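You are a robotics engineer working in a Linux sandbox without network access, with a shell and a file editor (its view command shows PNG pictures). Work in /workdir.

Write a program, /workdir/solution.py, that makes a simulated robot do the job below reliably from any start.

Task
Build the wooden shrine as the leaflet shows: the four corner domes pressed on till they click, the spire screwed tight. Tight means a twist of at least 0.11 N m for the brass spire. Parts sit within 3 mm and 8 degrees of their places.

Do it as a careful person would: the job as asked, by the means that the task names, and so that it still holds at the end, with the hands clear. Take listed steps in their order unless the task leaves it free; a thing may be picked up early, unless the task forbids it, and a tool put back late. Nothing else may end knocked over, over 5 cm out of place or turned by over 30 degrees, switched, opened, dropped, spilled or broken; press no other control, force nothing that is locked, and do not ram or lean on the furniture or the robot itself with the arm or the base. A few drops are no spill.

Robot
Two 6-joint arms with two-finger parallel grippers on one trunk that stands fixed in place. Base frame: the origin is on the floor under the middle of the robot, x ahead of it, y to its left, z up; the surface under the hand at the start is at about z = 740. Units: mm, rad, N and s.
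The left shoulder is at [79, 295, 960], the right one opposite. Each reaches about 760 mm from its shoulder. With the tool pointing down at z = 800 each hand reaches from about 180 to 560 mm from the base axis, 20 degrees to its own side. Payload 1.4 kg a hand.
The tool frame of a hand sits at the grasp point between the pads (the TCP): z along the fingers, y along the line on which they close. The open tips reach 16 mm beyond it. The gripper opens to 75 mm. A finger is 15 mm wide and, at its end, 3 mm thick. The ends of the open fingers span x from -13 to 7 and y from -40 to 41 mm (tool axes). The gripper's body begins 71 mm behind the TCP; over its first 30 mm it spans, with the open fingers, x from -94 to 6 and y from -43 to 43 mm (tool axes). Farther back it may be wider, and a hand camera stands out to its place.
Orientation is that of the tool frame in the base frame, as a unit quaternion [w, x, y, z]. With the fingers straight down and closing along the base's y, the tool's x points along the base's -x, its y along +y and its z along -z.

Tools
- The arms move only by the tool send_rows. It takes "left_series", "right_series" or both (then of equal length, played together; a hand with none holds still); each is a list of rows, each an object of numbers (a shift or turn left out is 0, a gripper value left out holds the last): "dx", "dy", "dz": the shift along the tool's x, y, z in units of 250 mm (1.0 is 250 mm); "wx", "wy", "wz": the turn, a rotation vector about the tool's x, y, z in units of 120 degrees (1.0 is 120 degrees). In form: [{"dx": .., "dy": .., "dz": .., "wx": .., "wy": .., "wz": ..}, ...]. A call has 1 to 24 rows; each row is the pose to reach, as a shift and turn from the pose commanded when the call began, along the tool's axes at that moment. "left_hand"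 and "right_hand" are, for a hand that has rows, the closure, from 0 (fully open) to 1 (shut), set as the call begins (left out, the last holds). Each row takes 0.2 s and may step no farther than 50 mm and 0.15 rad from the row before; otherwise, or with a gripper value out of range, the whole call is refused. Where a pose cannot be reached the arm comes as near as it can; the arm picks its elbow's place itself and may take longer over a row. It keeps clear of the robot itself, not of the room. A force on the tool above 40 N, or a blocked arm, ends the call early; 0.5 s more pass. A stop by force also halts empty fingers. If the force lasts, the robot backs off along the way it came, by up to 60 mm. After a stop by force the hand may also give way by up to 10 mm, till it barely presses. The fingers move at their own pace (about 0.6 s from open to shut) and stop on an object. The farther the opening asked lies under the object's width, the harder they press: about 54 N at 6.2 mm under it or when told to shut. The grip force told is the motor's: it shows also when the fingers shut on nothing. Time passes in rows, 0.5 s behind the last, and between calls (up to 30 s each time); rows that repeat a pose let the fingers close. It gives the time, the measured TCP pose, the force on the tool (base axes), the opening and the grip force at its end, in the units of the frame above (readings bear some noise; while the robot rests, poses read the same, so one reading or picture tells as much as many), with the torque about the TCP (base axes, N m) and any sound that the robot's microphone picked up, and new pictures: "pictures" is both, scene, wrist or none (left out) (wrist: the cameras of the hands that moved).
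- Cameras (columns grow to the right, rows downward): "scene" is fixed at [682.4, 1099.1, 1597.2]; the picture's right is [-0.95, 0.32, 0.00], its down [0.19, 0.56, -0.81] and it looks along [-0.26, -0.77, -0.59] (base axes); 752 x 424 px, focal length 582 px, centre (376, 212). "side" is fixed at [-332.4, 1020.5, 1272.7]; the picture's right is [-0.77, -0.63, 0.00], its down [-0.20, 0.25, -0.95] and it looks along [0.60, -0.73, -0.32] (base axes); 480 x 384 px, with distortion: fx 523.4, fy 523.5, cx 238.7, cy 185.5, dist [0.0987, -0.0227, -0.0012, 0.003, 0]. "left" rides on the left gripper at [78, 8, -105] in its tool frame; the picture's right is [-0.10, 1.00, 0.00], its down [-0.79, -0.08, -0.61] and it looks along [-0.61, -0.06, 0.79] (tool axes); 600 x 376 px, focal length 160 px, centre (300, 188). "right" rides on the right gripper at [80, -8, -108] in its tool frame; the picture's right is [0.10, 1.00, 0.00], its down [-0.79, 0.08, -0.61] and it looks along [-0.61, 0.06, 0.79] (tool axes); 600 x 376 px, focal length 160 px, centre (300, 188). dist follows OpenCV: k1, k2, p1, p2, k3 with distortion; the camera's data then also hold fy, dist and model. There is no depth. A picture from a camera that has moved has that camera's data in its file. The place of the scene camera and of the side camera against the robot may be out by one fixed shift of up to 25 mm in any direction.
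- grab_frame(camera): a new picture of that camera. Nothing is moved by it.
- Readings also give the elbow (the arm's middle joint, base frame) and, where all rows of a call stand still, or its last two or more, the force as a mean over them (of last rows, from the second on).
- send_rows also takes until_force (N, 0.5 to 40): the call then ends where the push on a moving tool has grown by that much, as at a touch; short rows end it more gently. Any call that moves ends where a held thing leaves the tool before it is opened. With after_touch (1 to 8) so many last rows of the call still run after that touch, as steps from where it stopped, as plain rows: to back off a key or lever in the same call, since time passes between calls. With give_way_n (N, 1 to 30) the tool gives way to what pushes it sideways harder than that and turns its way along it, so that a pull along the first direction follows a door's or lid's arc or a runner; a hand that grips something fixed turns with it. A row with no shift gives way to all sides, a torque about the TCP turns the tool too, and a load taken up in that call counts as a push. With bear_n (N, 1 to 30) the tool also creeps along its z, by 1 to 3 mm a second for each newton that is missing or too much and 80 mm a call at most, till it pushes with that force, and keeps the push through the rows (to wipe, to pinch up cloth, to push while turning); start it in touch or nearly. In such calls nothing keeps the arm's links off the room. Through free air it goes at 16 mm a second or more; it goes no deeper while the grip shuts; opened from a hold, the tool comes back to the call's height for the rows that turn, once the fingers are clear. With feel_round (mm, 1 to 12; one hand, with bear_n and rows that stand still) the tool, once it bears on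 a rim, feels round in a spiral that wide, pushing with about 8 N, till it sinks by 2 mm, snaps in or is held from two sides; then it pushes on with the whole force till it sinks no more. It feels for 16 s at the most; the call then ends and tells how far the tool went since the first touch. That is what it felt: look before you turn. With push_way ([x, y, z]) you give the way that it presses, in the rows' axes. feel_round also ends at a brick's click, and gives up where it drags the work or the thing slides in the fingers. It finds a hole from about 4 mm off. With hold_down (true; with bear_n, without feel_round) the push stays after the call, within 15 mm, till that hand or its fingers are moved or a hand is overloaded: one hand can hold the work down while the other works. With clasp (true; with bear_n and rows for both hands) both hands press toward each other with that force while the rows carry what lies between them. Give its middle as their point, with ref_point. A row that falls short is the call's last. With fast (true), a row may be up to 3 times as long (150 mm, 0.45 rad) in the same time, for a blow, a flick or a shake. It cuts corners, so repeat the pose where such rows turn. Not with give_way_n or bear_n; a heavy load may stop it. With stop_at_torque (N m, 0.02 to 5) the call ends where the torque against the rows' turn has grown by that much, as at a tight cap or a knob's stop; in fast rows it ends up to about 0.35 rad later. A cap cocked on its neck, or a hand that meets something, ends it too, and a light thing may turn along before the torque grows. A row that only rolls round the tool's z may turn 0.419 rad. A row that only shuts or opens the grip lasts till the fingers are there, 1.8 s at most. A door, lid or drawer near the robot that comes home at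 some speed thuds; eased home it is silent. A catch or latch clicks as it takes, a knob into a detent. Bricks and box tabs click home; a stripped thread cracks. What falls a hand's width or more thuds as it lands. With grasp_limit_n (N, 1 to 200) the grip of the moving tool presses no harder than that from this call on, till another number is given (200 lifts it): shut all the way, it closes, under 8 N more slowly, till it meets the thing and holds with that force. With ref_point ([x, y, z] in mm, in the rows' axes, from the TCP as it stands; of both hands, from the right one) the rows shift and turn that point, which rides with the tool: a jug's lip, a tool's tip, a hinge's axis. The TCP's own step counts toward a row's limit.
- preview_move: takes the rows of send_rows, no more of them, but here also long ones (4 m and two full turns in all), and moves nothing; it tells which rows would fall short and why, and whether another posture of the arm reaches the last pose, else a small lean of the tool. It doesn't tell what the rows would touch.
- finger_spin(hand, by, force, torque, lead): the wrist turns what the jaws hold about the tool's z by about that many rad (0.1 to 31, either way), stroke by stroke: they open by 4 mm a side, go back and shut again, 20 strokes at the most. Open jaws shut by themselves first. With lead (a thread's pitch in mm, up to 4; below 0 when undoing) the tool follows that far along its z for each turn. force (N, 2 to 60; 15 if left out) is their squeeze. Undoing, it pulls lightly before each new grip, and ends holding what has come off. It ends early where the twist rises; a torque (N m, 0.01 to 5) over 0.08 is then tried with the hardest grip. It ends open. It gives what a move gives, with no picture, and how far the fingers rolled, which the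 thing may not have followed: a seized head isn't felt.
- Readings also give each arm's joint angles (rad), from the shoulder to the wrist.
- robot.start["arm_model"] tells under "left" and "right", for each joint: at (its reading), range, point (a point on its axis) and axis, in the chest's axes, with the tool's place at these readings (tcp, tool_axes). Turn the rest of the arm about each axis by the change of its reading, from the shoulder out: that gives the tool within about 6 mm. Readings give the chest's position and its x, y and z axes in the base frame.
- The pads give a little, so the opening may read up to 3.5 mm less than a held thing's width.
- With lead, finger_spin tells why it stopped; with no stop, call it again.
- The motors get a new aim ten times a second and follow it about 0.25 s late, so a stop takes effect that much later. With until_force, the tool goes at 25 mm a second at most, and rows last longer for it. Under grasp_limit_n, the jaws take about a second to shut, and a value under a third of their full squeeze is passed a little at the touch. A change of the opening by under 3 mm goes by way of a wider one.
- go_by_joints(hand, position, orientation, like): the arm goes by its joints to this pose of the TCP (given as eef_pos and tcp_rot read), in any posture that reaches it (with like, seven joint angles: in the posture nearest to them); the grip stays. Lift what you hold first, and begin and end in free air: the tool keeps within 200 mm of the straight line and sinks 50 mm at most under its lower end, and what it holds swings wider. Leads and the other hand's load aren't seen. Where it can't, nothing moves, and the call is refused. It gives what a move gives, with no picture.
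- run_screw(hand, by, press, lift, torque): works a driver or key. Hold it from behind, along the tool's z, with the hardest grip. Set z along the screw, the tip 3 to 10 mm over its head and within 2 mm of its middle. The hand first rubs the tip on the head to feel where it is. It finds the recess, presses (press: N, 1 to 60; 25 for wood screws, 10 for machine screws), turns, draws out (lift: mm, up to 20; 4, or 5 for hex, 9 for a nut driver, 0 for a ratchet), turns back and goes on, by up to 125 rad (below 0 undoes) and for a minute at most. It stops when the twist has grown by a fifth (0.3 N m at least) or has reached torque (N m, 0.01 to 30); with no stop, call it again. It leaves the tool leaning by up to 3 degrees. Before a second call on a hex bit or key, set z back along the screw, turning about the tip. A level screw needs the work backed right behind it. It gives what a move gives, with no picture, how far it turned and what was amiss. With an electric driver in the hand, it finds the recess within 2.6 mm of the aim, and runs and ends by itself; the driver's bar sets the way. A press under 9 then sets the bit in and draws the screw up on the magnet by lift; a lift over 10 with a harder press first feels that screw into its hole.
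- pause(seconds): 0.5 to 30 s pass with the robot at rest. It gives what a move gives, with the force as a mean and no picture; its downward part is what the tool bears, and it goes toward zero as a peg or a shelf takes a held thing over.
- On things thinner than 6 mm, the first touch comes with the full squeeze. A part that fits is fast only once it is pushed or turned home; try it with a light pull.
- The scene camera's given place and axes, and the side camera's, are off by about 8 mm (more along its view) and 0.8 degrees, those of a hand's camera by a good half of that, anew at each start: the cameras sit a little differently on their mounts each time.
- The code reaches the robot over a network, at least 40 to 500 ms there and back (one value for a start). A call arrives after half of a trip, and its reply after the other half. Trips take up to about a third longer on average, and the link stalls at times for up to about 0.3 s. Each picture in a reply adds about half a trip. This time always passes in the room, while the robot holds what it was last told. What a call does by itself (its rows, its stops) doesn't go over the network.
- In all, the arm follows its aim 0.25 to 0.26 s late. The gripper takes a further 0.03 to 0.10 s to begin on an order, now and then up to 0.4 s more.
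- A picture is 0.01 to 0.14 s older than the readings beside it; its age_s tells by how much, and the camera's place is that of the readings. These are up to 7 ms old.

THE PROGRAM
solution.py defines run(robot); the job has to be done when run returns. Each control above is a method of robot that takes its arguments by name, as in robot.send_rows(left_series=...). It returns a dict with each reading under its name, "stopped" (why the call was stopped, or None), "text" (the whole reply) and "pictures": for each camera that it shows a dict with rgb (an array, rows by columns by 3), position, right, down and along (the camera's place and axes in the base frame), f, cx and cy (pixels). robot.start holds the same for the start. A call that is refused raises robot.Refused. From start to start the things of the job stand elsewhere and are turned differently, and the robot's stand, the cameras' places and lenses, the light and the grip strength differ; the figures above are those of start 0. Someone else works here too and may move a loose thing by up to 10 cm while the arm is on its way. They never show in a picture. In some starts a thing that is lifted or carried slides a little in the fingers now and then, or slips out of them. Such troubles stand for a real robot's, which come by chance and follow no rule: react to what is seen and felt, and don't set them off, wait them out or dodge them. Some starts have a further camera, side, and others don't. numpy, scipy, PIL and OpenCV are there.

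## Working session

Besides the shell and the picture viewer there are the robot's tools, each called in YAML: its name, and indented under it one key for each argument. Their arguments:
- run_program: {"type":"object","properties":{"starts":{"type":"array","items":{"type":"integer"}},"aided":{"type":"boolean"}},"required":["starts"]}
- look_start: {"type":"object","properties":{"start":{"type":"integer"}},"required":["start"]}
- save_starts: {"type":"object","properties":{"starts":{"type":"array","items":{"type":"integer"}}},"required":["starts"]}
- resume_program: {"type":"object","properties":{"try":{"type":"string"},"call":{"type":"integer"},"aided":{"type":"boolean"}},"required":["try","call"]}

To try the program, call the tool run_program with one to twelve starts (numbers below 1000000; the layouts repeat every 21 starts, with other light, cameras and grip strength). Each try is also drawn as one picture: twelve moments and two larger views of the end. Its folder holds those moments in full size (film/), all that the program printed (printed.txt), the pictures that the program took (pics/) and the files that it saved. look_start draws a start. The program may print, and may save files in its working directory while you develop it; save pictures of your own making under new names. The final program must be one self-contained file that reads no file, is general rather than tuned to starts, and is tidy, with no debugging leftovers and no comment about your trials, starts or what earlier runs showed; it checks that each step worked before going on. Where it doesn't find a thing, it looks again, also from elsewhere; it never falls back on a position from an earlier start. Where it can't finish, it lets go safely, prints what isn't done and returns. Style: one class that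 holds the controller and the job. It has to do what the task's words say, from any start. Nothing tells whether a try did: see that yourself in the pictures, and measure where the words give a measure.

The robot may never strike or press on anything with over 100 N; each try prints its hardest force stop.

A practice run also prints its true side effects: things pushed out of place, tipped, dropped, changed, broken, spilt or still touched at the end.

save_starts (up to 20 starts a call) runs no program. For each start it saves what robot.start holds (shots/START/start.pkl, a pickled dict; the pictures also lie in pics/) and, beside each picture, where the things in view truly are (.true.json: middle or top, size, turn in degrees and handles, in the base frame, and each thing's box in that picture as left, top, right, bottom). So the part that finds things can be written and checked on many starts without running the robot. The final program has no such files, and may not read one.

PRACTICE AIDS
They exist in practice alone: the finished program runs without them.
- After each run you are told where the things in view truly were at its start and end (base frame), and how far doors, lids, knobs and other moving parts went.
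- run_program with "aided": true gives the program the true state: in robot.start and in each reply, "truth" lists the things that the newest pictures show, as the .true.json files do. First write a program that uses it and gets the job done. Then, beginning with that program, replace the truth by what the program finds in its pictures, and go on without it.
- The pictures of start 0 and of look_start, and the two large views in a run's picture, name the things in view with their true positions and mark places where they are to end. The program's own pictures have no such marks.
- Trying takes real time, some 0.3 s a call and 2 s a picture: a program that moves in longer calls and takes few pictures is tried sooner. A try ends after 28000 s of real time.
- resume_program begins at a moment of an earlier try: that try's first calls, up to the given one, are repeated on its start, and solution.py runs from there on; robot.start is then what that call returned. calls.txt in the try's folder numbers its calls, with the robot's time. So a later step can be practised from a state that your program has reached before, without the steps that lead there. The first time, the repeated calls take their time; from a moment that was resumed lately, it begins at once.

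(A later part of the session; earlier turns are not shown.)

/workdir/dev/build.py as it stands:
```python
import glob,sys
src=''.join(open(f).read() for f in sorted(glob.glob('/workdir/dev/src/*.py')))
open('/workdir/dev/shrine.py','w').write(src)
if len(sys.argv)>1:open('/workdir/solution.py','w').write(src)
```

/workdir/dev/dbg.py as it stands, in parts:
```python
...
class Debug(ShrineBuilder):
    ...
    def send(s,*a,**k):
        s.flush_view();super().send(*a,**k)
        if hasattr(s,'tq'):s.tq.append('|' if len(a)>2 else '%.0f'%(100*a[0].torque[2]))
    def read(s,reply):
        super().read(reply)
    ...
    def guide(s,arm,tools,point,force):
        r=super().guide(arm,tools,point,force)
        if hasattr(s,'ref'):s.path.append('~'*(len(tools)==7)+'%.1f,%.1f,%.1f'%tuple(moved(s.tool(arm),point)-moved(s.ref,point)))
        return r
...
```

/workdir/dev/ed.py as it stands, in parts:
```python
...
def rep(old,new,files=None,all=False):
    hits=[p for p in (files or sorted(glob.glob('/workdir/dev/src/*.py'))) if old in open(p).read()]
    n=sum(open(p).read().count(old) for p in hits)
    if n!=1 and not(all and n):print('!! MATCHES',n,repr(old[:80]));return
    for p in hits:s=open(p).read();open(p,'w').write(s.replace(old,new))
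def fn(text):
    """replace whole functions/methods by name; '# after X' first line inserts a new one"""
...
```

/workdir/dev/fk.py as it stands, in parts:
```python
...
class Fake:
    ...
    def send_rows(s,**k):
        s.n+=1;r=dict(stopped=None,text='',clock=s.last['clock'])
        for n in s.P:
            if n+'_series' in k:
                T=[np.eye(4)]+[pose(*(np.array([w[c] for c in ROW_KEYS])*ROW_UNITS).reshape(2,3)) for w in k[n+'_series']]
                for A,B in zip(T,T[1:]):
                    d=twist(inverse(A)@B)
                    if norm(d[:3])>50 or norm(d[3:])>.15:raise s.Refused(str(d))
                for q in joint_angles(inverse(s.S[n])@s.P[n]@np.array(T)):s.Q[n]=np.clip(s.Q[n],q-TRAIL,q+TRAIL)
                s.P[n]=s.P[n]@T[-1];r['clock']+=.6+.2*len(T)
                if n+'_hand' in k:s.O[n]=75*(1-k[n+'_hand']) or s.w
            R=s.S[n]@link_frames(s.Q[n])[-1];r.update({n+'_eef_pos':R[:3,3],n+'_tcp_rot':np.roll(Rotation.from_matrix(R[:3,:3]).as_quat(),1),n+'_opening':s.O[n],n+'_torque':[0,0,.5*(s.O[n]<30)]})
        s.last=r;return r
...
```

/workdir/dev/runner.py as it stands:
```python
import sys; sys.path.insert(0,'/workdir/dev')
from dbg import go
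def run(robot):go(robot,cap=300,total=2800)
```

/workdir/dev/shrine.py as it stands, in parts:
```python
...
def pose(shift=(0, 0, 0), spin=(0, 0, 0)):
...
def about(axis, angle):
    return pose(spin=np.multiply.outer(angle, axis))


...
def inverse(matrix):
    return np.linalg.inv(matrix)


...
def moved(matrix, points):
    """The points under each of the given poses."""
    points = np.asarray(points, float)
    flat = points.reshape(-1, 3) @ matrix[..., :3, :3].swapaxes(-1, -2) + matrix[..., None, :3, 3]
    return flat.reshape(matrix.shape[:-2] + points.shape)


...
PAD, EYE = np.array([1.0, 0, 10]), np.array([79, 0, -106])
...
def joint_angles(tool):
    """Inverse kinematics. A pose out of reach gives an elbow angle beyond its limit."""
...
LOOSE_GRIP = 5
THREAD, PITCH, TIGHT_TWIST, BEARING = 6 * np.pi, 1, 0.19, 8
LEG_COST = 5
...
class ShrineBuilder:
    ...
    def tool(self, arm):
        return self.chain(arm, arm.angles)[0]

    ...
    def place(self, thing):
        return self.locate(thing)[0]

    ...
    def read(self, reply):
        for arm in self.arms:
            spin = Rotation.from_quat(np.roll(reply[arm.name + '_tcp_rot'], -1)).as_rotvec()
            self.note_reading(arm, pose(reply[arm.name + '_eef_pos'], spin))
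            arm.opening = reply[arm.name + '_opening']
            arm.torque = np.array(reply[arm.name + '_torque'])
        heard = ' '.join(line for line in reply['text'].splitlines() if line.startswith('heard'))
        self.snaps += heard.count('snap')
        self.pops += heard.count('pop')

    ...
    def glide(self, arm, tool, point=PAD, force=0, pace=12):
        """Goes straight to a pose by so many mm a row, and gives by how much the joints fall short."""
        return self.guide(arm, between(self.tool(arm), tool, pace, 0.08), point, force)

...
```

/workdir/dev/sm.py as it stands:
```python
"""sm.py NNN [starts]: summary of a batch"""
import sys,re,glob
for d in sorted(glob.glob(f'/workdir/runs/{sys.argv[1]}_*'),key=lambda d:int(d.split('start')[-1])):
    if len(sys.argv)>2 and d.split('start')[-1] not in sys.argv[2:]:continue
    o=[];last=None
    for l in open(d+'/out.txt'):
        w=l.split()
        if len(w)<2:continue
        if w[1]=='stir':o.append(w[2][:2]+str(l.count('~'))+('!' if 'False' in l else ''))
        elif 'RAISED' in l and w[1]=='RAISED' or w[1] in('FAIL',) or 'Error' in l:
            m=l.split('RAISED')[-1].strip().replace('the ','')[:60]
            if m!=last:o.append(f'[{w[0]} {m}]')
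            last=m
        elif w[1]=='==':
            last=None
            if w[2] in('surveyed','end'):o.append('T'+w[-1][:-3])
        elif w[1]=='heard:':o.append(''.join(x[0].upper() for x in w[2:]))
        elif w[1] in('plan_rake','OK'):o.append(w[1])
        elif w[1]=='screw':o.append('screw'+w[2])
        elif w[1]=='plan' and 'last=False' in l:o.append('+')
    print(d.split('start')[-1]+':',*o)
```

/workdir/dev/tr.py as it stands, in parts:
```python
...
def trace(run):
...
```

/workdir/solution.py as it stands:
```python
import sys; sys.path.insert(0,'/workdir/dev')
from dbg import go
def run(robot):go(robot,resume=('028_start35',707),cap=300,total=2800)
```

resume_program:
  try: "028_start35"
  call: 707
  aided: true

```text
start 35: the program ran to its end; ended at 1398 s after 347 calls; force stops 0; side effects: none; picture: runs/030_start35/film.png
truly, at the start (base frame, mm): shrine plinth middle [529.0, -103.0, 766.0], turned -90.0 degrees; red shrine seat middle [668.0, -555.0, 753.0], turned 173.0 degrees; fretted back screen middle [543.0, -403.0, 808.0], turned -90.0 degrees; side railing middle [469.0, -294.0, 776.0], turned -90.0 degrees; small shrine lamp middle [414.0, -136.0, 767.0], turned 31.0 degrees; side railing middle [468.0, -402.0, 776.0], turned -90.0 degrees; small shrine lamp middle [395.0, -535.0, 750.0], turned -18.0 degrees; shrine pillar middle [624.0, -321.0, 827.0], turned -90.0 degrees; shrine pillar middle [624.0, -373.0, 827.0], turned -90.0 degrees; shrine pillar middle [623.0, -425.0, 827.0], turned -90.0 degrees; shrine pillar middle [623.0, -477.0, 827.0], turned -90.0 degrees; shrine roof middle [571.0, 102.0, 791.0], turned -90.0 degrees; large tower tier middle [512.0, 278.0, 759.0], turned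 79.0 degrees; middle tower tier middle [322.0, 196.0, 756.0], turned 60.0 degrees; small tower tier middle [394.0, 55.0, 759.0], turned -85.0 degrees; brass arch crest middle [544.0, -278.0, 772.0], turned -90.0 degrees
truly, at the end (base frame, mm): shrine plinth middle [506.0, -77.0, 766.0], turned -92.0 degrees; red shrine seat middle [524.0, -78.0, 790.0], turned -91.0 degrees; fretted back screen middle [569.0, -79.0, 829.0], turned 88.0 degrees; side railing middle [523.0, -20.0, 797.0], turned 178.0 degrees; small shrine lamp middle [442.0, -18.0, 794.0], turned 166.0 degrees; side railing middle [520.0, -136.0, 797.0], turned -1.0 degrees; small shrine lamp middle [439.0, -134.0, 794.0], turned 36.0 degrees; shrine pillar middle [571.0, -21.0, 844.0], turned -92.0 degrees; shrine pillar middle [568.0, -137.0, 844.0], turned -91.0 degrees; shrine pillar middle [477.0, -18.0, 844.0], turned -91.0 degrees; shrine pillar middle [473.0, -134.0, 844.0], turned -91.0 degrees; shrine roof middle [522.0, -78.0, 940.0], turned -92.0 degrees; large tower tier middle [522.0, -78.0, 920.0], turned 88.0 degrees; middle tower tier middle [522.0, -78.0, 940.0], turned 88.0 degrees; small tower tier middle [522.0, -78.0, 960.0], turned -89.0 degrees; brass arch crest middle [468.0, -75.0, 920.0], turned -92.0 degrees
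20 4 16
```

```bash
cd /workdir/dev; python3 sm.py 030; grep -E " screw " ../runs/030_start35/out.txt | cut -c1-900
```

```text
35: T994 T994 sp0 PP P screw19.28 S S S cr0 OK T1397
972 screw 19.28 | | 2 5 8 8 11 9 2 0 3 6 5 9 12 3 9 -8 0 | 3 8 13 6 3 10 8 13 7 9 12 5 7 | -7 | 8 3 6 5 -1 14 15 5 12 7 12 2 -4 | 0 | 11 4 12 9 10 5 13 12 1 12 5 8 2 | -8 | 2 3 -6 10 2 7 6 3 12 10 5 9 -3 | -7 2 | 7 9 13 12 4 12 11 3 11 4 8 6 6 | -6 | 8 10 12 10 8 15 12 8 14 10 0 10 2 | -6 -1 0 | 7 6 6 13 8 0 12 5 14 8 6 3 7 | -8 -2 0 | 9 5 9 -3 0 10 7 11 18 7 4 7 5 5 6 6 3 | 1 | 11 9 6 10 10 12 12 4 9 14 6 7 13 8 11 10 12 17 7 11 11 10 14 | -5 | 16 21 13 9 8 7 16 30 17 13 19 20 26 18 17 17 17 29 28 21 22 21 45 26 23 24 29 27 24 25 23 23 41 29 28 26 27 1 | -12
```

```bash
cd /workdir/dev; python3 - <<'E'
from tr import *
for s in ('028_start35','028_start49','028_start55'):
    L=[l.split() for l in open('/workdir/runs/'+s+'/out.txt')]
    a=[int(l[0]) for l in L if l[1]=='plan_strokes'][0];b=[int(l[0]) for l in L if l[1]=='screw'][0]
    print(s,[r[n+'_torque'][2] for i,n,c,r,A,R in trace(s) if a+10<i<b and 0<c.get(n+'_hand',0)<1])
for i,n,c,r,A,R in trace('030_start35'):
    if 222<i<266 and (len(c[n+'_series'])>1 or max(map(abs,c[n+'_series'][0].values()))>1e-6 or 'pop' in r['text'] or i<235):
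        S=inverse(pose((60,300 if n=='left' else -300,960)));qa,q=joint_angles(S@A),joint_angles(S@R)
        print(i,moved(R,PAD),'yaw %.1f'%(np.arctan2(R[1,1],R[0,1])/DEG),'lag',(qa-q)/DEG,np.array(r[n+'_contact_force']),r[n+'_torque'][2],r[n+'_opening'],'POP'*r['text'].count('pop'))
E
```

```text
028_start35 [0.03, 0.04, 0.01, 0.0, 0.05, 0.02, 0.06, 0.06, 0.03, 0.1]
028_start49 [0.04, 0.01, 0.03, 0.05, 0.05, 0.07, 0.01, 0.08, 0.07, 0.01, 0.1]
028_start55 [0.04, 0.02, 0.08, 0.03, 0.01, 0.0, 0.04, 0.01, 0.04, 0.02, 0.11]
223 [518.4 -72.8 992.4] yaw 176.7 lag [-0.1  1.3 -2.   1.4  0.6  1. ] [-6.4  0.8 -3.5] -0.05 44.0 
225 [519.  -72.  993.4] yaw 176.9 lag [-0.2  1.  -1.3  0.8  0.4  0.7] [0.1 0.7 0.7] 0.03 24.6 
226 [517.8 -70.6 993.1] yaw 174.3 lag [-0.1  1.3 -0.2  1.7 -1.9  0.2] [ 8.  -0.4  4.8] 0.16 24.6 
227 [518.2 -71.3 992.3] yaw 171.6 lag [-0.1  2.1  0.9  2.9 -3.3 -0.2] [5.8 0.1 6.7] 0.21 24.6 
228 [518.2 -72.1 992.4] yaw 171.5 lag [ 0.   2.2  0.6  3.2 -3.4 -0.1] [3.6 1.4 6.7] 0.13 24.6 
229 [518.2 -72.1 992.4] yaw 171.5 lag [ 0.   2.2  0.6  3.2 -3.4 -0.1] [3.9 1.4 6.4] 0.09 24.6 
230 [518.2 -72.1 992.4] yaw 171.5 lag [ 0.   2.2  0.6  3.2 -3.4 -0.1] [ 2.9 -0.1  6.3] 0.08 24.6 
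231 [518.2 -72.1 992.4] yaw 171.5 lag [ 0.   2.2  0.6  3.2 -3.4 -0.1] [3.5 0.  6.7] 0.07 24.6 
232 [518.  -71.8 991.9] yaw 169.0 lag [ 0.1  2.7  1.3  4.3 -4.4 -0.5] [ 4.5 -0.3  9.2] 0.16 24.6 
233 [517.2 -70.8 993. ] yaw 166.4 lag [ 0.1  2.8  1.2  5.  -4.3 -0.4] [ 7.5 -1.7  9.4] 0.3 24.6 
234 [517.5 -71.2 992.6] yaw 166.3 lag [ 0.1  2.8  1.1  5.1 -4.4 -0.3] [ 2.1 -0.1  7.1] 0.17 24.6 
238 [517.2 -71.  993.3] yaw 163.6 lag [ 0.2  2.8  1.2  5.6 -4.3 -0.3] [ 3.8 -1.1  8.2] 0.26 24.6 
243 [517.4 -70.9 993.9] yaw 160.7 lag [ 0.2  2.9  1.2  6.1 -3.9 -0.2] [4.  0.5 7.2] 0.29 24.6 
248 [517.2 -70.1 994.3] yaw 158.2 lag [ 0.1  2.7  1.5  6.1 -3.9 -0.5] [ 6.6 -0.9  8.2] 0.45 24.6 
253 [516.6 -70.9 994.7] yaw 155.6 lag [ 0.3  2.8  1.5  6.3 -3.8 -0.8] [2.1 0.  8.3] 0.27 24.6 POPPOP
258 [515.  -68.5 995.8] yaw 153.2 lag [-0.   3.   1.5  6.4 -3.7 -0.9] [7.  0.1 8.1] 0.41 24.6 POP
263 [516.3 -69.6 998.4] yaw 153.3 lag [ 0.2  0.8 -0.8  0.6 -0.1 -0. ] [-7.3 -0.9 -2.4] 0.01 24.6 
264 [515.4 -68.3 998.2] yaw 153.2 lag [-0.1  0.8 -0.8  0.5  0.2  0.1] [ 1.4 -1.3  1.3] 0.06 43.7 
265 [ 495.9 -107.3 1024.9] yaw 153.3 lag [-0.3  0.1 -0.3 -0.1  0.6  0.4] [ 4.7  2.  -0.6] -0.12 43.7 
```

```bash
cd /workdir/dev; python3 - <<'E'
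from ed import *
fn('''
# delete steady_twist
@@
    def turn_spire(self, arm, step, hold, start, end, force=0):
        """Turns the hand clockwise about the spire from one angle to another, and gives the twist that it then reads."""
        angles = np.linspace(start, end, int(abs(end - start) / 0.1) + 2)[1:]
        self.guide(arm, self.place(step.part) @ about(Z, -angles) @ hold, PAD, force)
        return (arm.torque - np.cross(arm.reading[:3, :3] @ PAD, arm.force) / 1000)[2]
@@
    def tighten(self, arm, step, hold, stroke, idle):
        """One stroke, up to where the spire is tight. Near the end it goes slowly and bears down to steady the roof."""
        angle, force, felt = 0, 0, [0, 0, 0]
        while angle < stroke - 0.04 and np.mean(felt) < TIGHT_TWIST:
            near = felt[-1] > 0.6 * TIGHT_TWIST or 0.97 < step.turned / THREAD < 1.15
            stride, force = min(0.05 if near else 0.18, stroke - angle), min(force + 3, BEARING if near else 1)
            felt = felt[1:] + [self.turn_spire(arm, step, hold, angle, angle + stride, force) - idle]
            angle += stride
            step.turned += stride
        self.glide(arm, self.tool(arm))
        return angle, np.mean(felt) >= TIGHT_TWIST
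''')
rep("6 * np.pi, 1, 0.19, 8","6 * np.pi, 1, 0.2, 8")
rep("arm.torque = np.array(reply[arm.name + '_torque'])","arm.force, arm.torque = np.array(reply[arm.name + '_contact_force']), np.array(reply[arm.name + '_torque'])")
rep("""        if hasattr(s,'tq'):s.tq.append('|' if len(a)>2 else '%.0f'%(100*a[0].torque[2]))
""","""        if hasattr(s,'tq') and len(a)>2:s.tq.append('|')
    def turn_spire(s,*a):
        r=super().turn_spire(*a);s.tq.append('%.0f'%(100*r)+'P'*('pop' in s.robot.last['text']));return r
""",['dbg.py'])
E
python3 build.py; cp runner.py ../solution.py; python3 fk.py 49
```

```text
Traceback (most recent call last):
  File "/workdir/dev/fk.py", line 44, in <module>
    b=fake(r);t=time.time();b.survey=lambda:True;b.o.append(f'R{b.rehearse(b.plinth.local):.0f}');b.build();b.finish()
                                                                                                  ~~~~~~~^^
  File "/workdir/dev/shrine.py", line 1934, in build
    if self.build_storey([step for step in self.steps if step.base is self.plinth and step.kind is not ROOF]):
       ~~~~~~~~~~~~~~~~~^^^^^^^^^^^^^^^^^^^^^^^^^^^^^^^^^^^^^^^^^^^^^^^^^^^^^^^^^^^^^^^^^^^^^^^^^^^^^^^^^^^^^
  File "/workdir/dev/shrine.py", line 1919, in build_storey
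    if not step.done and not self.persist(self.do_step, step) and step.kind in (ROOF, *TIERS):
                             ~~~~~~~~~~~~^^^^^^^^^^^^^^^^^^^^
  File "/workdir/dev/dbg.py", line 74, in persist
    return super().persist(task,*a,**k)
           ~~~~~~~~~~~~~~~^^^^^^^^^^^^^
  File "/workdir/dev/shrine.py", line 1903, in persist
    task(*arguments)
    ~~~~^^^^^^^^^^^^
  File "/workdir/dev/shrine.py", line 1861, in do_step
    self.carry(part, leg)
    ~~~~~~~~~~^^^^^^^^^^^
  File "/workdir/dev/shrine.py", line 1674, in carry
    self.take(part, leg)
    ~~~~~~~~~^^^^^^^^^^^
  File "/workdir/dev/fk.py", line 32, in take
    ShrineBuilder.take(b,p,leg,*a)
    ~~~~~~~~~~~~~~~~~~^^^^^^^^^^^^
  File "/workdir/dev/shrine.py", line 1492, in take
    self.approach(arm, part, leg.hold @ STANDOFF, leg.opening)
    ~~~~~~~~~~~~~^^^^^^^^^^^^^^^^^^^^^^^^^^^^^^^^^^^^^^^^^^^^^
  File "/workdir/dev/shrine.py", line 1480, in approach
    self.travel(arm, self.roomiest(arm, tools, opening, 16), opening)
    ~~~~~~~~~~~^^^^^^^^^^^^^^^^^^^^^^^^^^^^^^^^^^^^^^^^^^^^^^^^^^^^^^
  File "/workdir/dev/shrine.py", line 1027, in travel
    self.swing(arm, joint_angles(inverse(arm.shoulder) @ self.readings_for(arm, self.within_reach(arm, tool))), opening)
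    ~~~~~~~~~~^^^^^^^^^^^^^^^^^^^^^^^^^^^^^^^^^^^^^^^^^^^^^^^^^^^^^^^^^^^^^^^^^^^^^^^^^^^^^^^^^^^^^^^^^^^^^^^^^^^^^^^^^^
  File "/workdir/dev/shrine.py", line 1004, in swing
    self.send(arm, arm.shoulder @ link_frames(angles)[-1], opening)
    ~~~~~~~~~^^^^^^^^^^^^^^^^^^^^^^^^^^^^^^^^^^^^^^^^^^^^^^^^^^^^^^
  File "/workdir/dev/dbg.py", line 59, in send
    s.flush_view();super().send(*a,**k)
                   ~~~~~~~~~~~~^^^^^^^^
  File "/workdir/dev/shrine.py", line 876, in send
    reply = self.order(self.robot.send_rows, **{arm.name + '_series': rows}, **options)
  File "/workdir/dev/shrine.py", line 859, in order
    self.read(reply)
    ~~~~~~~~~^^^^^^^
  File "/workdir/dev/dbg.py", line 64, in read
    super().read(reply)
    ~~~~~~~~~~~~^^^^^^^
  File "/workdir/dev/shrine.py", line 849, in read
    arm.force, arm.torque = np.array(reply[arm.name + '_contact_force']), np.array(reply[arm.name + '_torque'])
                                     ~~~~~^^^^^^^^^^^^^^^^^^^^^^^^^^^^^
KeyError: 'left_contact_force'
```

```bash
cd /workdir/dev; python3 - <<'E'
from ed import *
rep("n+'_torque':[0,0,.5*(s.O[n]<30)]","n+'_contact_force':[0,0,0],n+'_torque':[0,0,.5*(s.O[n]<30)]",['fk.py'])
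E
(python3 fk.py 49 w & python3 fk.py 60 w; wait)
```

```text
60 20s clock 661 R0 se120/41 ba134/47 ra127/31 ra126/26 la153/31 la124/20 pi122/30 pi157/45 pi122/26 pi152/27 ro125/26 do124/21 do124/22 do123/22 do145/36 lar:14+ la124/42 mi126/47 sm125/56 sp139/5 cr128/48 e is built.
49 25s clock 673 R0 se132/37 ba145/46 ra138/31 ra139/29 la135/27 la162/20 pi146/43 pi171/44 pi145/45 pi143/46 ro144/48 do139/32 do140/29 do135/5 do163/27 la140/48 mi135/28 sm137/27 spi:31+ spi:12 sp137/30 cr137/34 e is built.
```

run_program:
  starts: [64,65,66,68,69,71,73,75,78,81,82,83]
  aided: true

```text
start 64: the program ran to its end; ended at 1194 s after 720 calls; force stops 0; side effects: shrine dome is still touched; picture: runs/031_start64/film.png
truly, at the start (base frame, mm): shrine plinth middle [479.0, -110.0, 766.0], turned -90.0 degrees; red shrine seat middle [256.0, -344.0, 753.0], turned 85.0 degrees; fretted back screen middle [495.0, -410.0, 808.0], turned -90.0 degrees; side railing middle [420.0, -301.0, 776.0], turned -90.0 degrees; small shrine lamp middle [433.0, -229.0, 767.0], turned 169.0 degrees; side railing middle [420.0, -409.0, 776.0], turned -90.0 degrees; small shrine lamp middle [650.0, -473.0, 758.0], turned -6.0 degrees; shrine pillar middle [575.0, -327.0, 827.0], turned -90.0 degrees; shrine pillar middle [575.0, -379.0, 827.0], turned -90.0 degrees; shrine pillar middle [575.0, -431.0, 827.0], turned -90.0 degrees; shrine pillar middle [575.0, -483.0, 827.0], turned -90.0 degrees; shrine roof middle [520.0, 95.0, 791.0], turned -90.0 degrees; large tower tier middle [326.0, 247.0, 759.0], turned 28.0 degrees; middle tower tier middle [390.0, 79.0, 759.0], turned -84.0 degrees; small tower tier middle [453.0, 236.0, 759.0], turned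 163.0 degrees; brass arch crest middle [495.0, -285.0, 772.0], turned -90.0 degrees
truly, at the end (base frame, mm): shrine plinth middle [479.0, -110.0, 766.0], turned -90.0 degrees; red shrine seat middle [497.0, -110.0, 790.0], turned -90.0 degrees; fretted back screen middle [542.0, -109.0, 829.0], turned 90.0 degrees; side railing middle [495.0, -52.0, 797.0], turned 180.0 degrees; small shrine lamp middle [413.0, -52.0, 794.0], turned 169.0 degrees; side railing middle [495.0, -168.0, 797.0], turned 0.0 degrees; small shrine lamp middle [413.0, -168.0, 794.0], turned 43.0 degrees; shrine pillar middle [542.0, -52.0, 844.0], turned -90.0 degrees; shrine pillar middle [542.0, -168.0, 844.0], turned -88.0 degrees; shrine pillar middle [448.0, -52.0, 845.0], turned -88.0 degrees; shrine pillar middle [448.0, -168.0, 844.0], turned -1.0 degrees; shrine roof middle [495.0, -109.0, 940.0], turned 90.0 degrees; large tower tier middle [326.0, 247.0, 759.0], turned 28.0 degrees; middle tower tier middle [390.0, 79.0, 759.0], turned -84.0 degrees; small tower tier middle [453.0, 236.0, 759.0], turned 163.0 degrees; brass arch crest middle [495.0, -285.0, 772.0], turned -90.0 degrees
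out of time
12 1 151

start 65: the program ran to its end; ended at 1346 s after 1006 calls; force stops 0; side effects: none; picture: runs/031_start65/film.png
truly, at the start (base frame, mm): shrine plinth middle [378.0, -118.0, 762.0], turned -85.0 degrees; red shrine seat middle [605.0, -142.0, 762.0], turned -125.0 degrees; fretted back screen middle [545.0, -410.0, 808.0], turned -90.0 degrees; side railing middle [470.0, -301.0, 776.0], turned -90.0 degrees; small shrine lamp middle [322.0, -342.0, 758.0], turned 80.0 degrees; side railing middle [470.0, -409.0, 776.0], turned -90.0 degrees; small shrine lamp middle [456.0, -565.0, 758.0], turned -41.0 degrees; shrine pillar middle [625.0, -327.0, 827.0], turned -90.0 degrees; shrine pillar middle [625.0, -379.0, 827.0], turned -90.0 degrees; shrine pillar middle [625.0, -431.0, 827.0], turned -90.0 degrees; shrine pillar middle [625.0, -483.0, 827.0], turned -90.0 degrees; shrine roof middle [570.0, 95.0, 791.0], turned -90.0 degrees; large tower tier middle [679.0, 231.0, 756.0], turned 28.0 degrees; middle tower tier middle [315.0, 212.0, 755.0], turned 66.0 degrees; small tower tier middle [583.0, 314.0, 755.0], turned 70.0 degrees; brass arch crest middle [545.0, -285.0, 772.0], turned -90.0 degrees
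truly, at the end (base frame, mm): shrine plinth middle [377.0, -119.0, 762.0], turned -85.0 degrees; red shrine seat middle [393.0, -118.0, 787.0], turned -85.0 degrees; fretted back screen middle [431.0, -114.0, 828.0], turned 95.0 degrees; side railing middle [385.0, -61.0, 794.0], turned -175.0 degrees; small shrine lamp middle [304.0, -68.0, 786.0], turned 118.0 degrees; side railing middle [396.0, -176.0, 794.0], turned 5.0 degrees; small shrine lamp middle [314.0, -183.0, 786.0], turned 89.0 degrees; shrine pillar middle [429.0, -57.0, 844.0], turned 5.0 degrees; shrine pillar middle [440.0, -172.0, 844.0], turned 5.0 degrees; shrine pillar middle [336.0, -65.0, 838.0], turned 5.0 degrees; shrine pillar middle [346.0, -180.0, 838.0], turned 6.0 degrees; shrine roof middle [382.0, -120.0, 937.0], turned -85.0 degrees; large tower tier middle [383.0, -119.0, 917.0], turned -85.0 degrees; middle tower tier middle [382.0, -119.0, 937.0], turned 95.0 degrees; small tower tier middle [381.0, -120.0, 956.0], turned -85.0 degrees; brass arch crest middle [329.0, -124.0, 913.0], turned -85.0 degrees
20 4 167

start 66: the program ran to its end; ended at 1610 s after 1008 calls; force stops 0; side effects: none; picture: runs/031_start66/film.png
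truly, at the start (base frame, mm): shrine plinth middle [479.0, -160.0, 766.0], turned -90.0 degrees; red shrine seat middle [263.0, -489.0, 753.0], turned -180.0 degrees; fretted back screen middle [495.0, -460.0, 808.0], turned -90.0 degrees; side railing middle [420.0, -351.0, 776.0], turned -90.0 degrees; small shrine lamp middle [374.0, -276.0, 767.0], turned -47.0 degrees; side railing middle [420.0, -459.0, 776.0], turned -90.0 degrees; small shrine lamp middle [256.0, -242.0, 758.0], turned -141.0 degrees; shrine pillar middle [575.0, -377.0, 827.0], turned -90.0 degrees; shrine pillar middle [575.0, -429.0, 827.0], turned -90.0 degrees; shrine pillar middle [575.0, -481.0, 827.0], turned -90.0 degrees; shrine pillar middle [575.0, -533.0, 827.0], turned -90.0 degrees; shrine roof middle [520.0, 45.0, 791.0], turned -90.0 degrees; large tower tier middle [405.0, 2.0, 759.0], turned -85.0 degrees; middle tower tier middle [481.0, 250.0, 757.0], turned -110.0 degrees; small tower tier middle [400.0, 105.0, 759.0], turned -90.0 degrees; brass arch crest middle [495.0, -335.0, 772.0], turned -90.0 degrees
truly, at the end (base frame, mm): shrine plinth middle [479.0, -162.0, 766.0], turned -99.0 degrees; red shrine seat middle [497.0, -165.0, 790.0], turned -99.0 degrees; fretted back screen middle [541.0, -172.0, 829.0], turned 80.0 degrees; side railing middle [504.0, -107.0, 797.0], turned -9.0 degrees; small shrine lamp middle [423.0, -95.0, 794.0], turned -70.0 degrees; side railing middle [485.0, -221.0, 797.0], turned -9.0 degrees; small shrine lamp middle [404.0, -209.0, 794.0], turned 135.0 degrees; shrine pillar middle [551.0, -115.0, 844.0], turned -99.0 degrees; shrine pillar middle [532.0, -229.0, 844.0], turned -100.0 degrees; shrine pillar middle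 [458.0, -100.0, 844.0], turned -100.0 degrees; shrine pillar middle [438.0, -214.0, 844.0], turned -99.0 degrees; shrine roof middle [495.0, -164.0, 940.0], turned -100.0 degrees; large tower tier middle [495.0, -165.0, 920.0], turned 80.0 degrees; middle tower tier middle [495.0, -164.0, 940.0], turned 80.0 degrees; small tower tier middle [495.0, -164.0, 960.0], turned -97.0 degrees; brass arch crest middle [442.0, -155.0, 920.0], turned -100.0 degrees
20 4 180

start 68: the program ran to its end; ended at 1406 s after 981 calls; force stops 0; side effects: none; picture: runs/031_start68/film.png
truly, at the start (base frame, mm): shrine plinth middle [529.0, -10.0, 766.0], turned -90.0 degrees; red shrine seat middle [326.0, -82.0, 759.0], turned -119.0 degrees; fretted back screen middle [545.0, -310.0, 808.0], turned -90.0 degrees; side railing middle [470.0, -201.0, 776.0], turned -90.0 degrees; small shrine lamp middle [349.0, -378.0, 767.0], turned 21.0 degrees; side railing middle [470.0, -309.0, 776.0], turned -90.0 degrees; small shrine lamp middle [385.0, -167.0, 767.0], turned -16.0 degrees; shrine pillar middle [625.0, -227.0, 827.0], turned -90.0 degrees; shrine pillar middle [625.0, -279.0, 827.0], turned -90.0 degrees; shrine pillar middle [625.0, -331.0, 827.0], turned -90.0 degrees; shrine pillar middle [625.0, -383.0, 827.0], turned -90.0 degrees; shrine roof middle [570.0, 195.0, 791.0], turned -90.0 degrees; large tower tier middle [639.0, 402.0, 757.0], turned 151.0 degrees; middle tower tier middle [488.0, 336.0, 759.0], turned -180.0 degrees; small tower tier middle [374.0, -5.0, 759.0], turned -99.0 degrees; brass arch crest middle [545.0, -185.0, 772.0], turned -90.0 degrees
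truly, at the end (base frame, mm): shrine plinth middle [490.0, -12.0, 766.0], turned -114.0 degrees; red shrine seat middle [506.0, -20.0, 790.0], turned -114.0 degrees; fretted back screen middle [548.0, -38.0, 829.0], turned 66.0 degrees; side railing middle [528.0, 35.0, 797.0], turned 156.0 degrees; small shrine lamp middle [407.0, -40.0, 794.0], turned 141.0 degrees; side railing middle [481.0, -72.0, 797.0], turned -24.0 degrees; small shrine lamp middle [453.0, 68.0, 794.0], turned -45.0 degrees; shrine pillar middle [572.0, 15.0, 844.0], turned -24.0 degrees; shrine pillar middle [524.0, -91.0, 844.0], turned -24.0 degrees; shrine pillar middle [486.0, 53.0, 844.0], turned -24.0 degrees; shrine pillar middle [439.0, -53.0, 844.0], turned -24.0 degrees; shrine roof middle [505.0, -19.0, 940.0], turned -114.0 degrees; large tower tier middle [505.0, -19.0, 920.0], turned -115.0 degrees; middle tower tier middle [505.0, -18.0, 940.0], turned 65.0 degrees; small tower tier middle [505.0, -19.0, 960.0], turned -111.0 degrees; brass arch crest middle [456.0, 4.0, 920.0], turned -115.0 degrees
20 4 168

start 69: the program ran to its end; ended at 1349 s after 999 calls; force stops 0; side effects: none; picture: runs/031_start69/film.png
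truly, at the start (base frame, mm): shrine plinth middle [429.0, -160.0, 766.0], turned -90.0 degrees; red shrine seat middle [348.0, -550.0, 762.0], turned -97.0 degrees; fretted back screen middle [445.0, -460.0, 808.0], turned -90.0 degrees; side railing middle [370.0, -351.0, 776.0], turned -90.0 degrees; small shrine lamp middle [211.0, -225.0, 758.0], turned 146.0 degrees; side railing middle [370.0, -459.0, 776.0], turned -90.0 degrees; small shrine lamp middle [415.0, -579.0, 758.0], turned -154.0 degrees; shrine pillar middle [525.0, -377.0, 827.0], turned -90.0 degrees; shrine pillar middle [525.0, -429.0, 827.0], turned -90.0 degrees; shrine pillar middle [525.0, -481.0, 827.0], turned -90.0 degrees; shrine pillar middle [525.0, -533.0, 827.0], turned -90.0 degrees; shrine roof middle [380.0, 40.0, 791.0], turned 17.0 degrees; large tower tier middle [501.0, 244.0, 758.0], turned -122.0 degrees; middle tower tier middle [681.0, 170.0, 750.0], turned 32.0 degrees; small tower tier middle [312.0, 212.0, 759.0], turned -65.0 degrees; brass arch crest middle [445.0, -335.0, 772.0], turned -90.0 degrees
truly, at the end (base frame, mm): shrine plinth middle [429.0, -160.0, 766.0], turned -90.0 degrees; red shrine seat middle [447.0, -160.0, 790.0], turned -90.0 degrees; fretted back screen middle [492.0, -160.0, 829.0], turned 90.0 degrees; side railing middle [445.0, -102.0, 797.0], turned 0.0 degrees; small shrine lamp middle [363.0, -102.0, 794.0], turned -147.0 degrees; side railing middle [445.0, -218.0, 797.0], turned 0.0 degrees; small shrine lamp middle [363.0, -218.0, 794.0], turned -48.0 degrees; shrine pillar middle [492.0, -102.0, 844.0], turned 0.0 degrees; shrine pillar middle [492.0, -218.0, 844.0], turned -90.0 degrees; shrine pillar middle [398.0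, -102.0, 844.0], turned -90.0 degrees; shrine pillar middle [398.0, -218.0, 844.0], turned -90.0 degrees; shrine roof middle [445.0, -160.0, 940.0], turned -91.0 degrees; large tower tier middle [445.0, -159.0, 920.0], turned -91.0 degrees; middle tower tier middle [445.0, -160.0, 940.0], turned 89.0 degrees; small tower tier middle [445.0, -160.0, 960.0], turned -91.0 degrees; brass arch crest middle [391.0, -159.0, 920.0], turned -91.0 degrees
20 4 181

start 71: the program ran to its end; ended at 1668 s after 1225 calls; force stops 0; side effects: none; picture: runs/031_start71/film.png
truly, at the start (base frame, mm): shrine plinth middle [479.0, -160.0, 766.0], turned -90.0 degrees; red shrine seat middle [279.0, -449.0, 760.0], turned -47.0 degrees; fretted back screen middle [495.0, -460.0, 808.0], turned -90.0 degrees; side railing middle [420.0, -351.0, 776.0], turned -90.0 degrees; small shrine lamp middle [373.0, -340.0, 767.0], turned 35.0 degrees; side railing middle [420.0, -459.0, 776.0], turned -90.0 degrees; small shrine lamp middle [529.0, -513.0, 767.0], turned 170.0 degrees; shrine pillar middle [575.0, -377.0, 827.0], turned -90.0 degrees; shrine pillar middle [575.0, -429.0, 827.0], turned -90.0 degrees; shrine pillar middle [575.0, -481.0, 827.0], turned -90.0 degrees; shrine pillar middle [575.0, -533.0, 827.0], turned -90.0 degrees; shrine roof middle [520.0, 45.0, 791.0], turned -90.0 degrees; large tower tier middle [567.0, 221.0, 759.0], turned 23.0 degrees; middle tower tier middle [442.0, 176.0, 759.0], turned 178.0 degrees; small tower tier middle [326.0, 209.0, 759.0], turned 175.0 degrees; brass arch crest middle [495.0, -335.0, 772.0], turned -90.0 degrees
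truly, at the end (base frame, mm): shrine plinth middle [479.0, -160.0, 766.0], turned -90.0 degrees; red shrine seat middle [497.0, -160.0, 790.0], turned 91.0 degrees; fretted back screen middle [547.0, -160.0, 829.0], turned 90.0 degrees; side railing middle [495.0, -102.0, 797.0], turned 0.0 degrees; small shrine lamp middle [413.0, -102.0, 794.0], turned 136.0 degrees; side railing middle [495.0, -218.0, 797.0], turned 0.0 degrees; small shrine lamp middle [414.0, -218.0, 794.0], turned -82.0 degrees; shrine pillar middle [543.0, -102.0, 844.0], turned -90.0 degrees; shrine pillar middle [543.0, -218.0, 844.0], turned -90.0 degrees; shrine pillar middle [449.0, -102.0, 844.0], turned -90.0 degrees; shrine pillar middle [448.0, -218.0, 844.0], turned -90.0 degrees; shrine roof middle [496.0, -160.0, 940.0], turned -90.0 degrees; large tower tier middle [496.0, -160.0, 920.0], turned 90.0 degrees; middle tower tier middle [496.0, -160.0, 940.0], turned 90.0 degrees; small tower tier middle [496.0, -160.0, 960.0], turned 90.0 degrees; brass arch crest middle [442.0, -160.0, 920.0], turned -90.0 degrees
20 4 216

start 73: the program ran to its end; ended at 1815 s after 1035 calls; force stops 0; side effects: none; picture: runs/031_start73/film.png
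truly, at the start (base frame, mm): shrine plinth middle [429.0, 40.0, 766.0], turned -90.0 degrees; red shrine seat middle [294.0, -51.0, 762.0], turned 79.0 degrees; fretted back screen middle [445.0, -260.0, 808.0], turned -90.0 degrees; side railing middle [370.0, -151.0, 776.0], turned -90.0 degrees; small shrine lamp middle [587.0, -321.0, 750.0], turned 91.0 degrees; side railing middle [370.0, -259.0, 776.0], turned -90.0 degrees; small shrine lamp middle [208.0, -12.0, 758.0], turned -116.0 degrees; shrine pillar middle [525.0, -177.0, 827.0], turned -90.0 degrees; shrine pillar middle [525.0, -229.0, 827.0], turned -90.0 degrees; shrine pillar middle [525.0, -281.0, 827.0], turned -90.0 degrees; shrine pillar middle [525.0, -333.0, 827.0], turned -90.0 degrees; shrine roof middle [467.0, 220.0, 791.0], turned -8.0 degrees; large tower tier middle [670.0, 288.0, 750.0], turned -8.0 degrees; middle tower tier middle [387.0, 419.0, 759.0], turned 166.0 degrees; small tower tier middle [278.0, 377.0, 759.0], turned 52.0 degrees; brass arch crest middle [445.0, -135.0, 772.0], turned -90.0 degrees
truly, at the end (base frame, mm): shrine plinth middle [429.0, 40.0, 766.0], turned -90.0 degrees; red shrine seat middle [447.0, 40.0, 790.0], turned 90.0 degrees; fretted back screen middle [492.0, 39.0, 829.0], turned -90.0 degrees; side railing middle [445.0, 98.0, 797.0], turned 0.0 degrees; small shrine lamp middle [364.0, -18.0, 794.0], turned 121.0 degrees; side railing middle [445.0, -18.0, 797.0], turned 180.0 degrees; small shrine lamp middle [363.0, 98.0, 794.0], turned -86.0 degrees; shrine pillar middle [399.0, 98.0, 844.0], turned -91.0 degrees; shrine pillar middle [398.0, -18.0, 844.0], turned -90.0 degrees; shrine pillar middle [493.0, 98.0, 844.0], turned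 -90.0 degrees; shrine pillar middle [492.0, -18.0, 844.0], turned 0.0 degrees; shrine roof middle [446.0, 40.0, 940.0], turned -91.0 degrees; large tower tier middle [446.0, 40.0, 920.0], turned -91.0 degrees; middle tower tier middle [446.0, 40.0, 940.0], turned 89.0 degrees; small tower tier middle [446.0, 39.0, 960.0], turned 89.0 degrees; brass arch crest middle [392.0, 41.0, 920.0], turned -91.0 degrees
20 4 208

start 75: the program ran to its end; ended at 1360 s after 1022 calls; force stops 0; side effects: none; picture: runs/031_start75/film.png
truly, at the start (base frame, mm): shrine plinth middle [429.0, -160.0, 766.0], turned -90.0 degrees; red shrine seat middle [292.0, -191.0, 762.0], turned -176.0 degrees; fretted back screen middle [445.0, -460.0, 808.0], turned -90.0 degrees; side railing middle [370.0, -351.0, 776.0], turned -90.0 degrees; small shrine lamp middle [407.0, -571.0, 758.0], turned -19.0 degrees; side railing middle [370.0, -459.0, 776.0], turned -90.0 degrees; small shrine lamp middle [305.0, -534.0, 767.0], turned 120.0 degrees; shrine pillar middle [525.0, -377.0, 827.0], turned -90.0 degrees; shrine pillar middle [525.0, -429.0, 827.0], turned -90.0 degrees; shrine pillar middle [525.0, -481.0, 827.0], turned -90.0 degrees; shrine pillar middle [525.0, -533.0, 827.0], turned -90.0 degrees; shrine roof middle [470.0, 45.0, 791.0], turned -90.0 degrees; large tower tier middle [453.0, 270.0, 755.0], turned 151.0 degrees; middle tower tier middle [245.0, 189.0, 759.0], turned -74.0 degrees; small tower tier middle [351.0, 166.0, 759.0], turned -126.0 degrees; brass arch crest middle [445.0, -335.0, 772.0], turned -90.0 degrees
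truly, at the end (base frame, mm): shrine plinth middle [429.0, -160.0, 766.0], turned -90.0 degrees; red shrine seat middle [448.0, -160.0, 790.0], turned 90.0 degrees; fretted back screen middle [492.0, -160.0, 829.0], turned 90.0 degrees; side railing middle [445.0, -102.0, 797.0], turned 0.0 degrees; small shrine lamp middle [363.0, -217.0, 794.0], turned -32.0 degrees; side railing middle [445.0, -217.0, 797.0], turned 0.0 degrees; small shrine lamp middle [363.0, -102.0, 794.0], turned 134.0 degrees; shrine pillar middle [493.0, -101.0, 844.0], turned 0.0 degrees; shrine pillar middle [493.0, -218.0, 844.0], turned -91.0 degrees; shrine pillar middle [399.0, -101.0, 844.0], turned -90.0 degrees; shrine pillar middle [398.0, -218.0, 844.0], turned -90.0 degrees; shrine roof middle [446.0, -159.0, 940.0], turned -90.0 degrees; large tower tier middle [446.0, -159.0, 920.0], turned -91.0 degrees; middle tower tier middle [446.0, -160.0, 940.0], turned -91.0 degrees; small tower tier middle [446.0, -160.0, 960.0], turned -91.0 degrees; brass arch crest middle [392.0, -159.0, 920.0], turned -90.0 degrees
20 4 186

start 78: the program ran to its end; ended at 1180 s after 789 calls; force stops 0; side effects: shrine large tier is still touched; picture: runs/031_start78/film.png
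truly, at the start (base frame, mm): shrine plinth middle [529.0, -10.0, 766.0], turned -90.0 degrees; red shrine seat middle [385.0, -60.0, 762.0], turned -4.0 degrees; fretted back screen middle [545.0, -310.0, 808.0], turned -90.0 degrees; side railing middle [470.0, -201.0, 776.0], turned -90.0 degrees; small shrine lamp middle [511.0, -442.0, 758.0], turned 180.0 degrees; side railing middle [470.0, -309.0, 776.0], turned -90.0 degrees; small shrine lamp middle [306.0, -164.0, 750.0], turned -88.0 degrees; shrine pillar middle [625.0, -227.0, 827.0], turned -90.0 degrees; shrine pillar middle [625.0, -279.0, 827.0], turned -90.0 degrees; shrine pillar middle [625.0, -331.0, 827.0], turned -90.0 degrees; shrine pillar middle [625.0, -383.0, 827.0], turned -90.0 degrees; shrine roof middle [570.0, 195.0, 791.0], turned -90.0 degrees; large tower tier middle [774.0, 289.0, 750.0], turned 97.0 degrees; middle tower tier middle [359.0, 309.0, 759.0], turned -22.0 degrees; small tower tier middle [389.0, 20.0, 759.0], turned -152.0 degrees; brass arch crest middle [545.0, -185.0, 772.0], turned -90.0 degrees
truly, at the end (base frame, mm): shrine plinth middle [494.0, -13.0, 766.0], turned -114.0 degrees; red shrine seat middle [510.0, -21.0, 790.0], turned 66.0 degrees; fretted back screen middle [551.0, -39.0, 829.0], turned 65.0 degrees; side railing middle [532.0, 34.0, 797.0], turned 155.0 degrees; small shrine lamp middle [410.0, -39.0, 794.0], turned -127.0 degrees; side railing middle [485.0, -72.0, 797.0], turned -25.0 degrees; small shrine lamp middle [458.0, 67.0, 794.0], turned 26.0 degrees; shrine pillar middle [576.0, 14.0, 844.0], turned -25.0 degrees; shrine pillar middle [528.0, -91.0, 844.0], turned -25.0 degrees; shrine pillar middle [490.0, 53.0,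 844.0], turned -24.0 degrees; shrine pillar middle [442.0, -53.0, 844.0], turned -25.0 degrees; shrine roof middle [509.0, -20.0, 940.0], turned -114.0 degrees; large tower tier middle [705.0, 266.0, 750.0], turned 78.0 degrees; middle tower tier middle [359.0, 309.0, 759.0], turned -22.0 degrees; small tower tier middle [410.0, 462.0, 750.0], turned -94.0 degrees; brass arch crest middle [545.0, -185.0, 772.0], turned -90.0 degrees
out of time
15 4 248

start 81: the program ran to its end; ended at 1518 s after 1044 calls; force stops 0; side effects: none; picture: runs/031_start81/film.png
truly, at the start (base frame, mm): shrine plinth middle [479.0, -110.0, 766.0], turned -90.0 degrees; red shrine seat middle [316.0, -229.0, 762.0], turned 142.0 degrees; fretted back screen middle [495.0, -410.0, 808.0], turned -90.0 degrees; side railing middle [420.0, -301.0, 776.0], turned -90.0 degrees; small shrine lamp middle [462.0, -339.0, 767.0], turned -135.0 degrees; side railing middle [420.0, -409.0, 776.0], turned -90.0 degrees; small shrine lamp middle [426.0, -529.0, 758.0], turned -98.0 degrees; shrine pillar middle [575.0, -327.0, 827.0], turned -90.0 degrees; shrine pillar middle [575.0, -379.0, 827.0], turned -90.0 degrees; shrine pillar middle [575.0, -431.0, 827.0], turned -90.0 degrees; shrine pillar middle [575.0, -483.0, 827.0], turned -90.0 degrees; shrine roof middle [520.0, 95.0, 791.0], turned -90.0 degrees; large tower tier middle [605.0, 306.0, 757.0], turned 137.0 degrees; middle tower tier middle [315.0, 250.0, 759.0], turned -87.0 degrees; small tower tier middle [272.0, -95.0, 755.0], turned -68.0 degrees; brass arch crest middle [495.0, -285.0, 772.0], turned -90.0 degrees
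truly, at the end (base frame, mm): shrine plinth middle [479.0, -110.0, 766.0], turned -90.0 degrees; red shrine seat middle [497.0, -110.0, 790.0], turned 91.0 degrees; fretted back screen middle [542.0, -109.0, 829.0], turned 90.0 degrees; side railing middle [496.0, -52.0, 797.0], turned 179.0 degrees; small shrine lamp middle [413.0, -52.0, 794.0], turned -104.0 degrees; side railing middle [495.0, -168.0, 797.0], turned 0.0 degrees; small shrine lamp middle [413.0, -168.0, 794.0], turned -61.0 degrees; shrine pillar middle [543.0, -51.0, 844.0], turned 0.0 degrees; shrine pillar middle [542.0, -168.0, 844.0], turned 0.0 degrees; shrine pillar middle [448.0, -51.0, 844.0], turned -91.0 degrees; shrine pillar middle [448.0, -167.0, 844.0], turned -90.0 degrees; shrine roof middle [495.0, -110.0, 940.0], turned -91.0 degrees; large tower tier middle [495.0, -110.0, 920.0], turned -91.0 degrees; middle tower tier middle [495.0, -109.0, 940.0], turned -91.0 degrees; small tower tier middle [495.0, -110.0, 960.0], turned -89.0 degrees; brass arch crest middle [441.0, -109.0, 920.0], turned -91.0 degrees
20 4 176

start 82: the program ran to its end; ended at 1655 s after 968 calls; force stops 0; side effects: none; picture: runs/031_start82/film.png
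truly, at the start (base frame, mm): shrine plinth middle [479.0, 40.0, 766.0], turned -90.0 degrees; red shrine seat middle [302.0, -132.0, 762.0], turned 134.0 degrees; fretted back screen middle [495.0, -260.0, 808.0], turned -90.0 degrees; side railing middle [420.0, -151.0, 776.0], turned -90.0 degrees; small shrine lamp middle [646.0, -208.0, 758.0], turned -39.0 degrees; side railing middle [420.0, -259.0, 776.0], turned -90.0 degrees; small shrine lamp middle [459.0, -211.0, 767.0], turned -94.0 degrees; shrine pillar middle [575.0, -177.0, 827.0], turned -90.0 degrees; shrine pillar middle [575.0, -229.0, 827.0], turned -90.0 degrees; shrine pillar middle [575.0, -281.0, 827.0], turned -90.0 degrees; shrine pillar middle [575.0, -333.0, 827.0], turned -90.0 degrees; shrine roof middle [520.0, 245.0, 791.0], turned -90.0 degrees; large tower tier middle [474.0, 437.0, 759.0], turned 142.0 degrees; middle tower tier middle [393.0, 232.0, 759.0], turned -4.0 degrees; small tower tier middle [650.0, 343.0, 750.0], turned -79.0 degrees; brass arch crest middle [495.0, -135.0, 772.0], turned -90.0 degrees
truly, at the end (base frame, mm): shrine plinth middle [479.0, 40.0, 766.0], turned -90.0 degrees; red shrine seat middle [497.0, 40.0, 790.0], turned 90.0 degrees; fretted back screen middle [542.0, 40.0, 829.0], turned -90.0 degrees; side railing middle [495.0, 98.0, 797.0], turned 0.0 degrees; small shrine lamp middle [413.0, -19.0, 794.0], turned -9.0 degrees; side railing middle [495.0, -18.0, 797.0], turned 180.0 degrees; small shrine lamp middle [414.0, 98.0, 794.0], turned -35.0 degrees; shrine pillar middle [448.0, -18.0, 844.0], turned -90.0 degrees; shrine pillar middle [543.0, 97.0, 844.0], turned -90.0 degrees; shrine pillar middle [542.0, -19.0, 844.0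], turned -90.0 degrees; shrine pillar middle [448.0, 98.0, 844.0], turned 0.0 degrees; shrine roof middle [496.0, 40.0, 940.0], turned -91.0 degrees; large tower tier middle [495.0, 40.0, 920.0], turned 90.0 degrees; middle tower tier middle [495.0, 40.0, 940.0], turned 89.0 degrees; small tower tier middle [496.0, 40.0, 960.0], turned -87.0 degrees; brass arch crest middle [441.0, 40.0, 920.0], turned -91.0 degrees
20 4 191

start 83: the program ran to its end; ended at 1306 s after 781 calls; force stops 0; side effects: shrine dome on the floor; picture: runs/031_start83/film.png
truly, at the start (base frame, mm): shrine plinth middle [479.0, -10.0, 766.0], turned -90.0 degrees; red shrine seat middle [266.0, 150.0, 758.0], turned -30.0 degrees; fretted back screen middle [495.0, -310.0, 808.0], turned -90.0 degrees; side railing middle [420.0, -201.0, 776.0], turned -90.0 degrees; small shrine lamp middle [559.0, -175.0, 767.0], turned 106.0 degrees; side railing middle [420.0, -309.0, 776.0], turned -90.0 degrees; small shrine lamp middle [410.0, -428.0, 758.0], turned 44.0 degrees; shrine pillar middle [575.0, -227.0, 827.0], turned -90.0 degrees; shrine pillar middle [575.0, -279.0, 827.0], turned -90.0 degrees; shrine pillar middle [575.0, -331.0, 827.0], turned -90.0 degrees; shrine pillar middle [575.0, -383.0, 827.0], turned -90.0 degrees; shrine roof middle [520.0, 195.0, 791.0], turned -90.0 degrees; large tower tier middle [715.0, 269.0, 750.0], turned -84.0 degrees; middle tower tier middle [360.0, 316.0, 759.0], turned -2.0 degrees; small tower tier middle [344.0, -29.0, 759.0], turned 152.0 degrees; brass arch crest middle [495.0, -185.0, 772.0], turned -90.0 degrees
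truly, at the end (base frame, mm): shrine plinth middle [478.0, -9.0, 766.0], turned -91.0 degrees; red shrine seat middle [496.0, -10.0, 790.0], turned -91.0 degrees; fretted back screen middle [541.0, -10.0, 829.0], turned -91.0 degrees; side railing middle [495.0, 49.0, 797.0], turned 179.0 degrees; small shrine lamp middle [413.0, 50.0, 794.0], turned 128.0 degrees; side railing middle [493.0, -67.0, 797.0], turned 179.0 degrees; small shrine lamp middle [411.0, -66.0, 794.0], turned 74.0 degrees; shrine pillar middle [542.0, 48.0, 844.0], turned -91.0 degrees; shrine pillar middle [540.0, -68.0, 844.0], turned -92.0 degrees; shrine pillar middle [448.0, 49.0, 844.0], turned -92.0 degrees; shrine pillar middle [446.0, -67.0, 844.0], turned -92.0 degrees; shrine roof middle [494.0, -10.0, 940.0], turned -91.0 degrees; large tower tier middle [715.0, 269.0, 750.0], turned -84.0 degrees; middle tower tier middle [360.0, 316.0, 759.0], turned -2.0 degrees; small tower tier middle [344.0, -29.0, 759.0], turned 152.0 degrees; brass arch crest middle [495.0, -185.0, 772.0], turned -90.0 degrees
out of time
14 3 176
```

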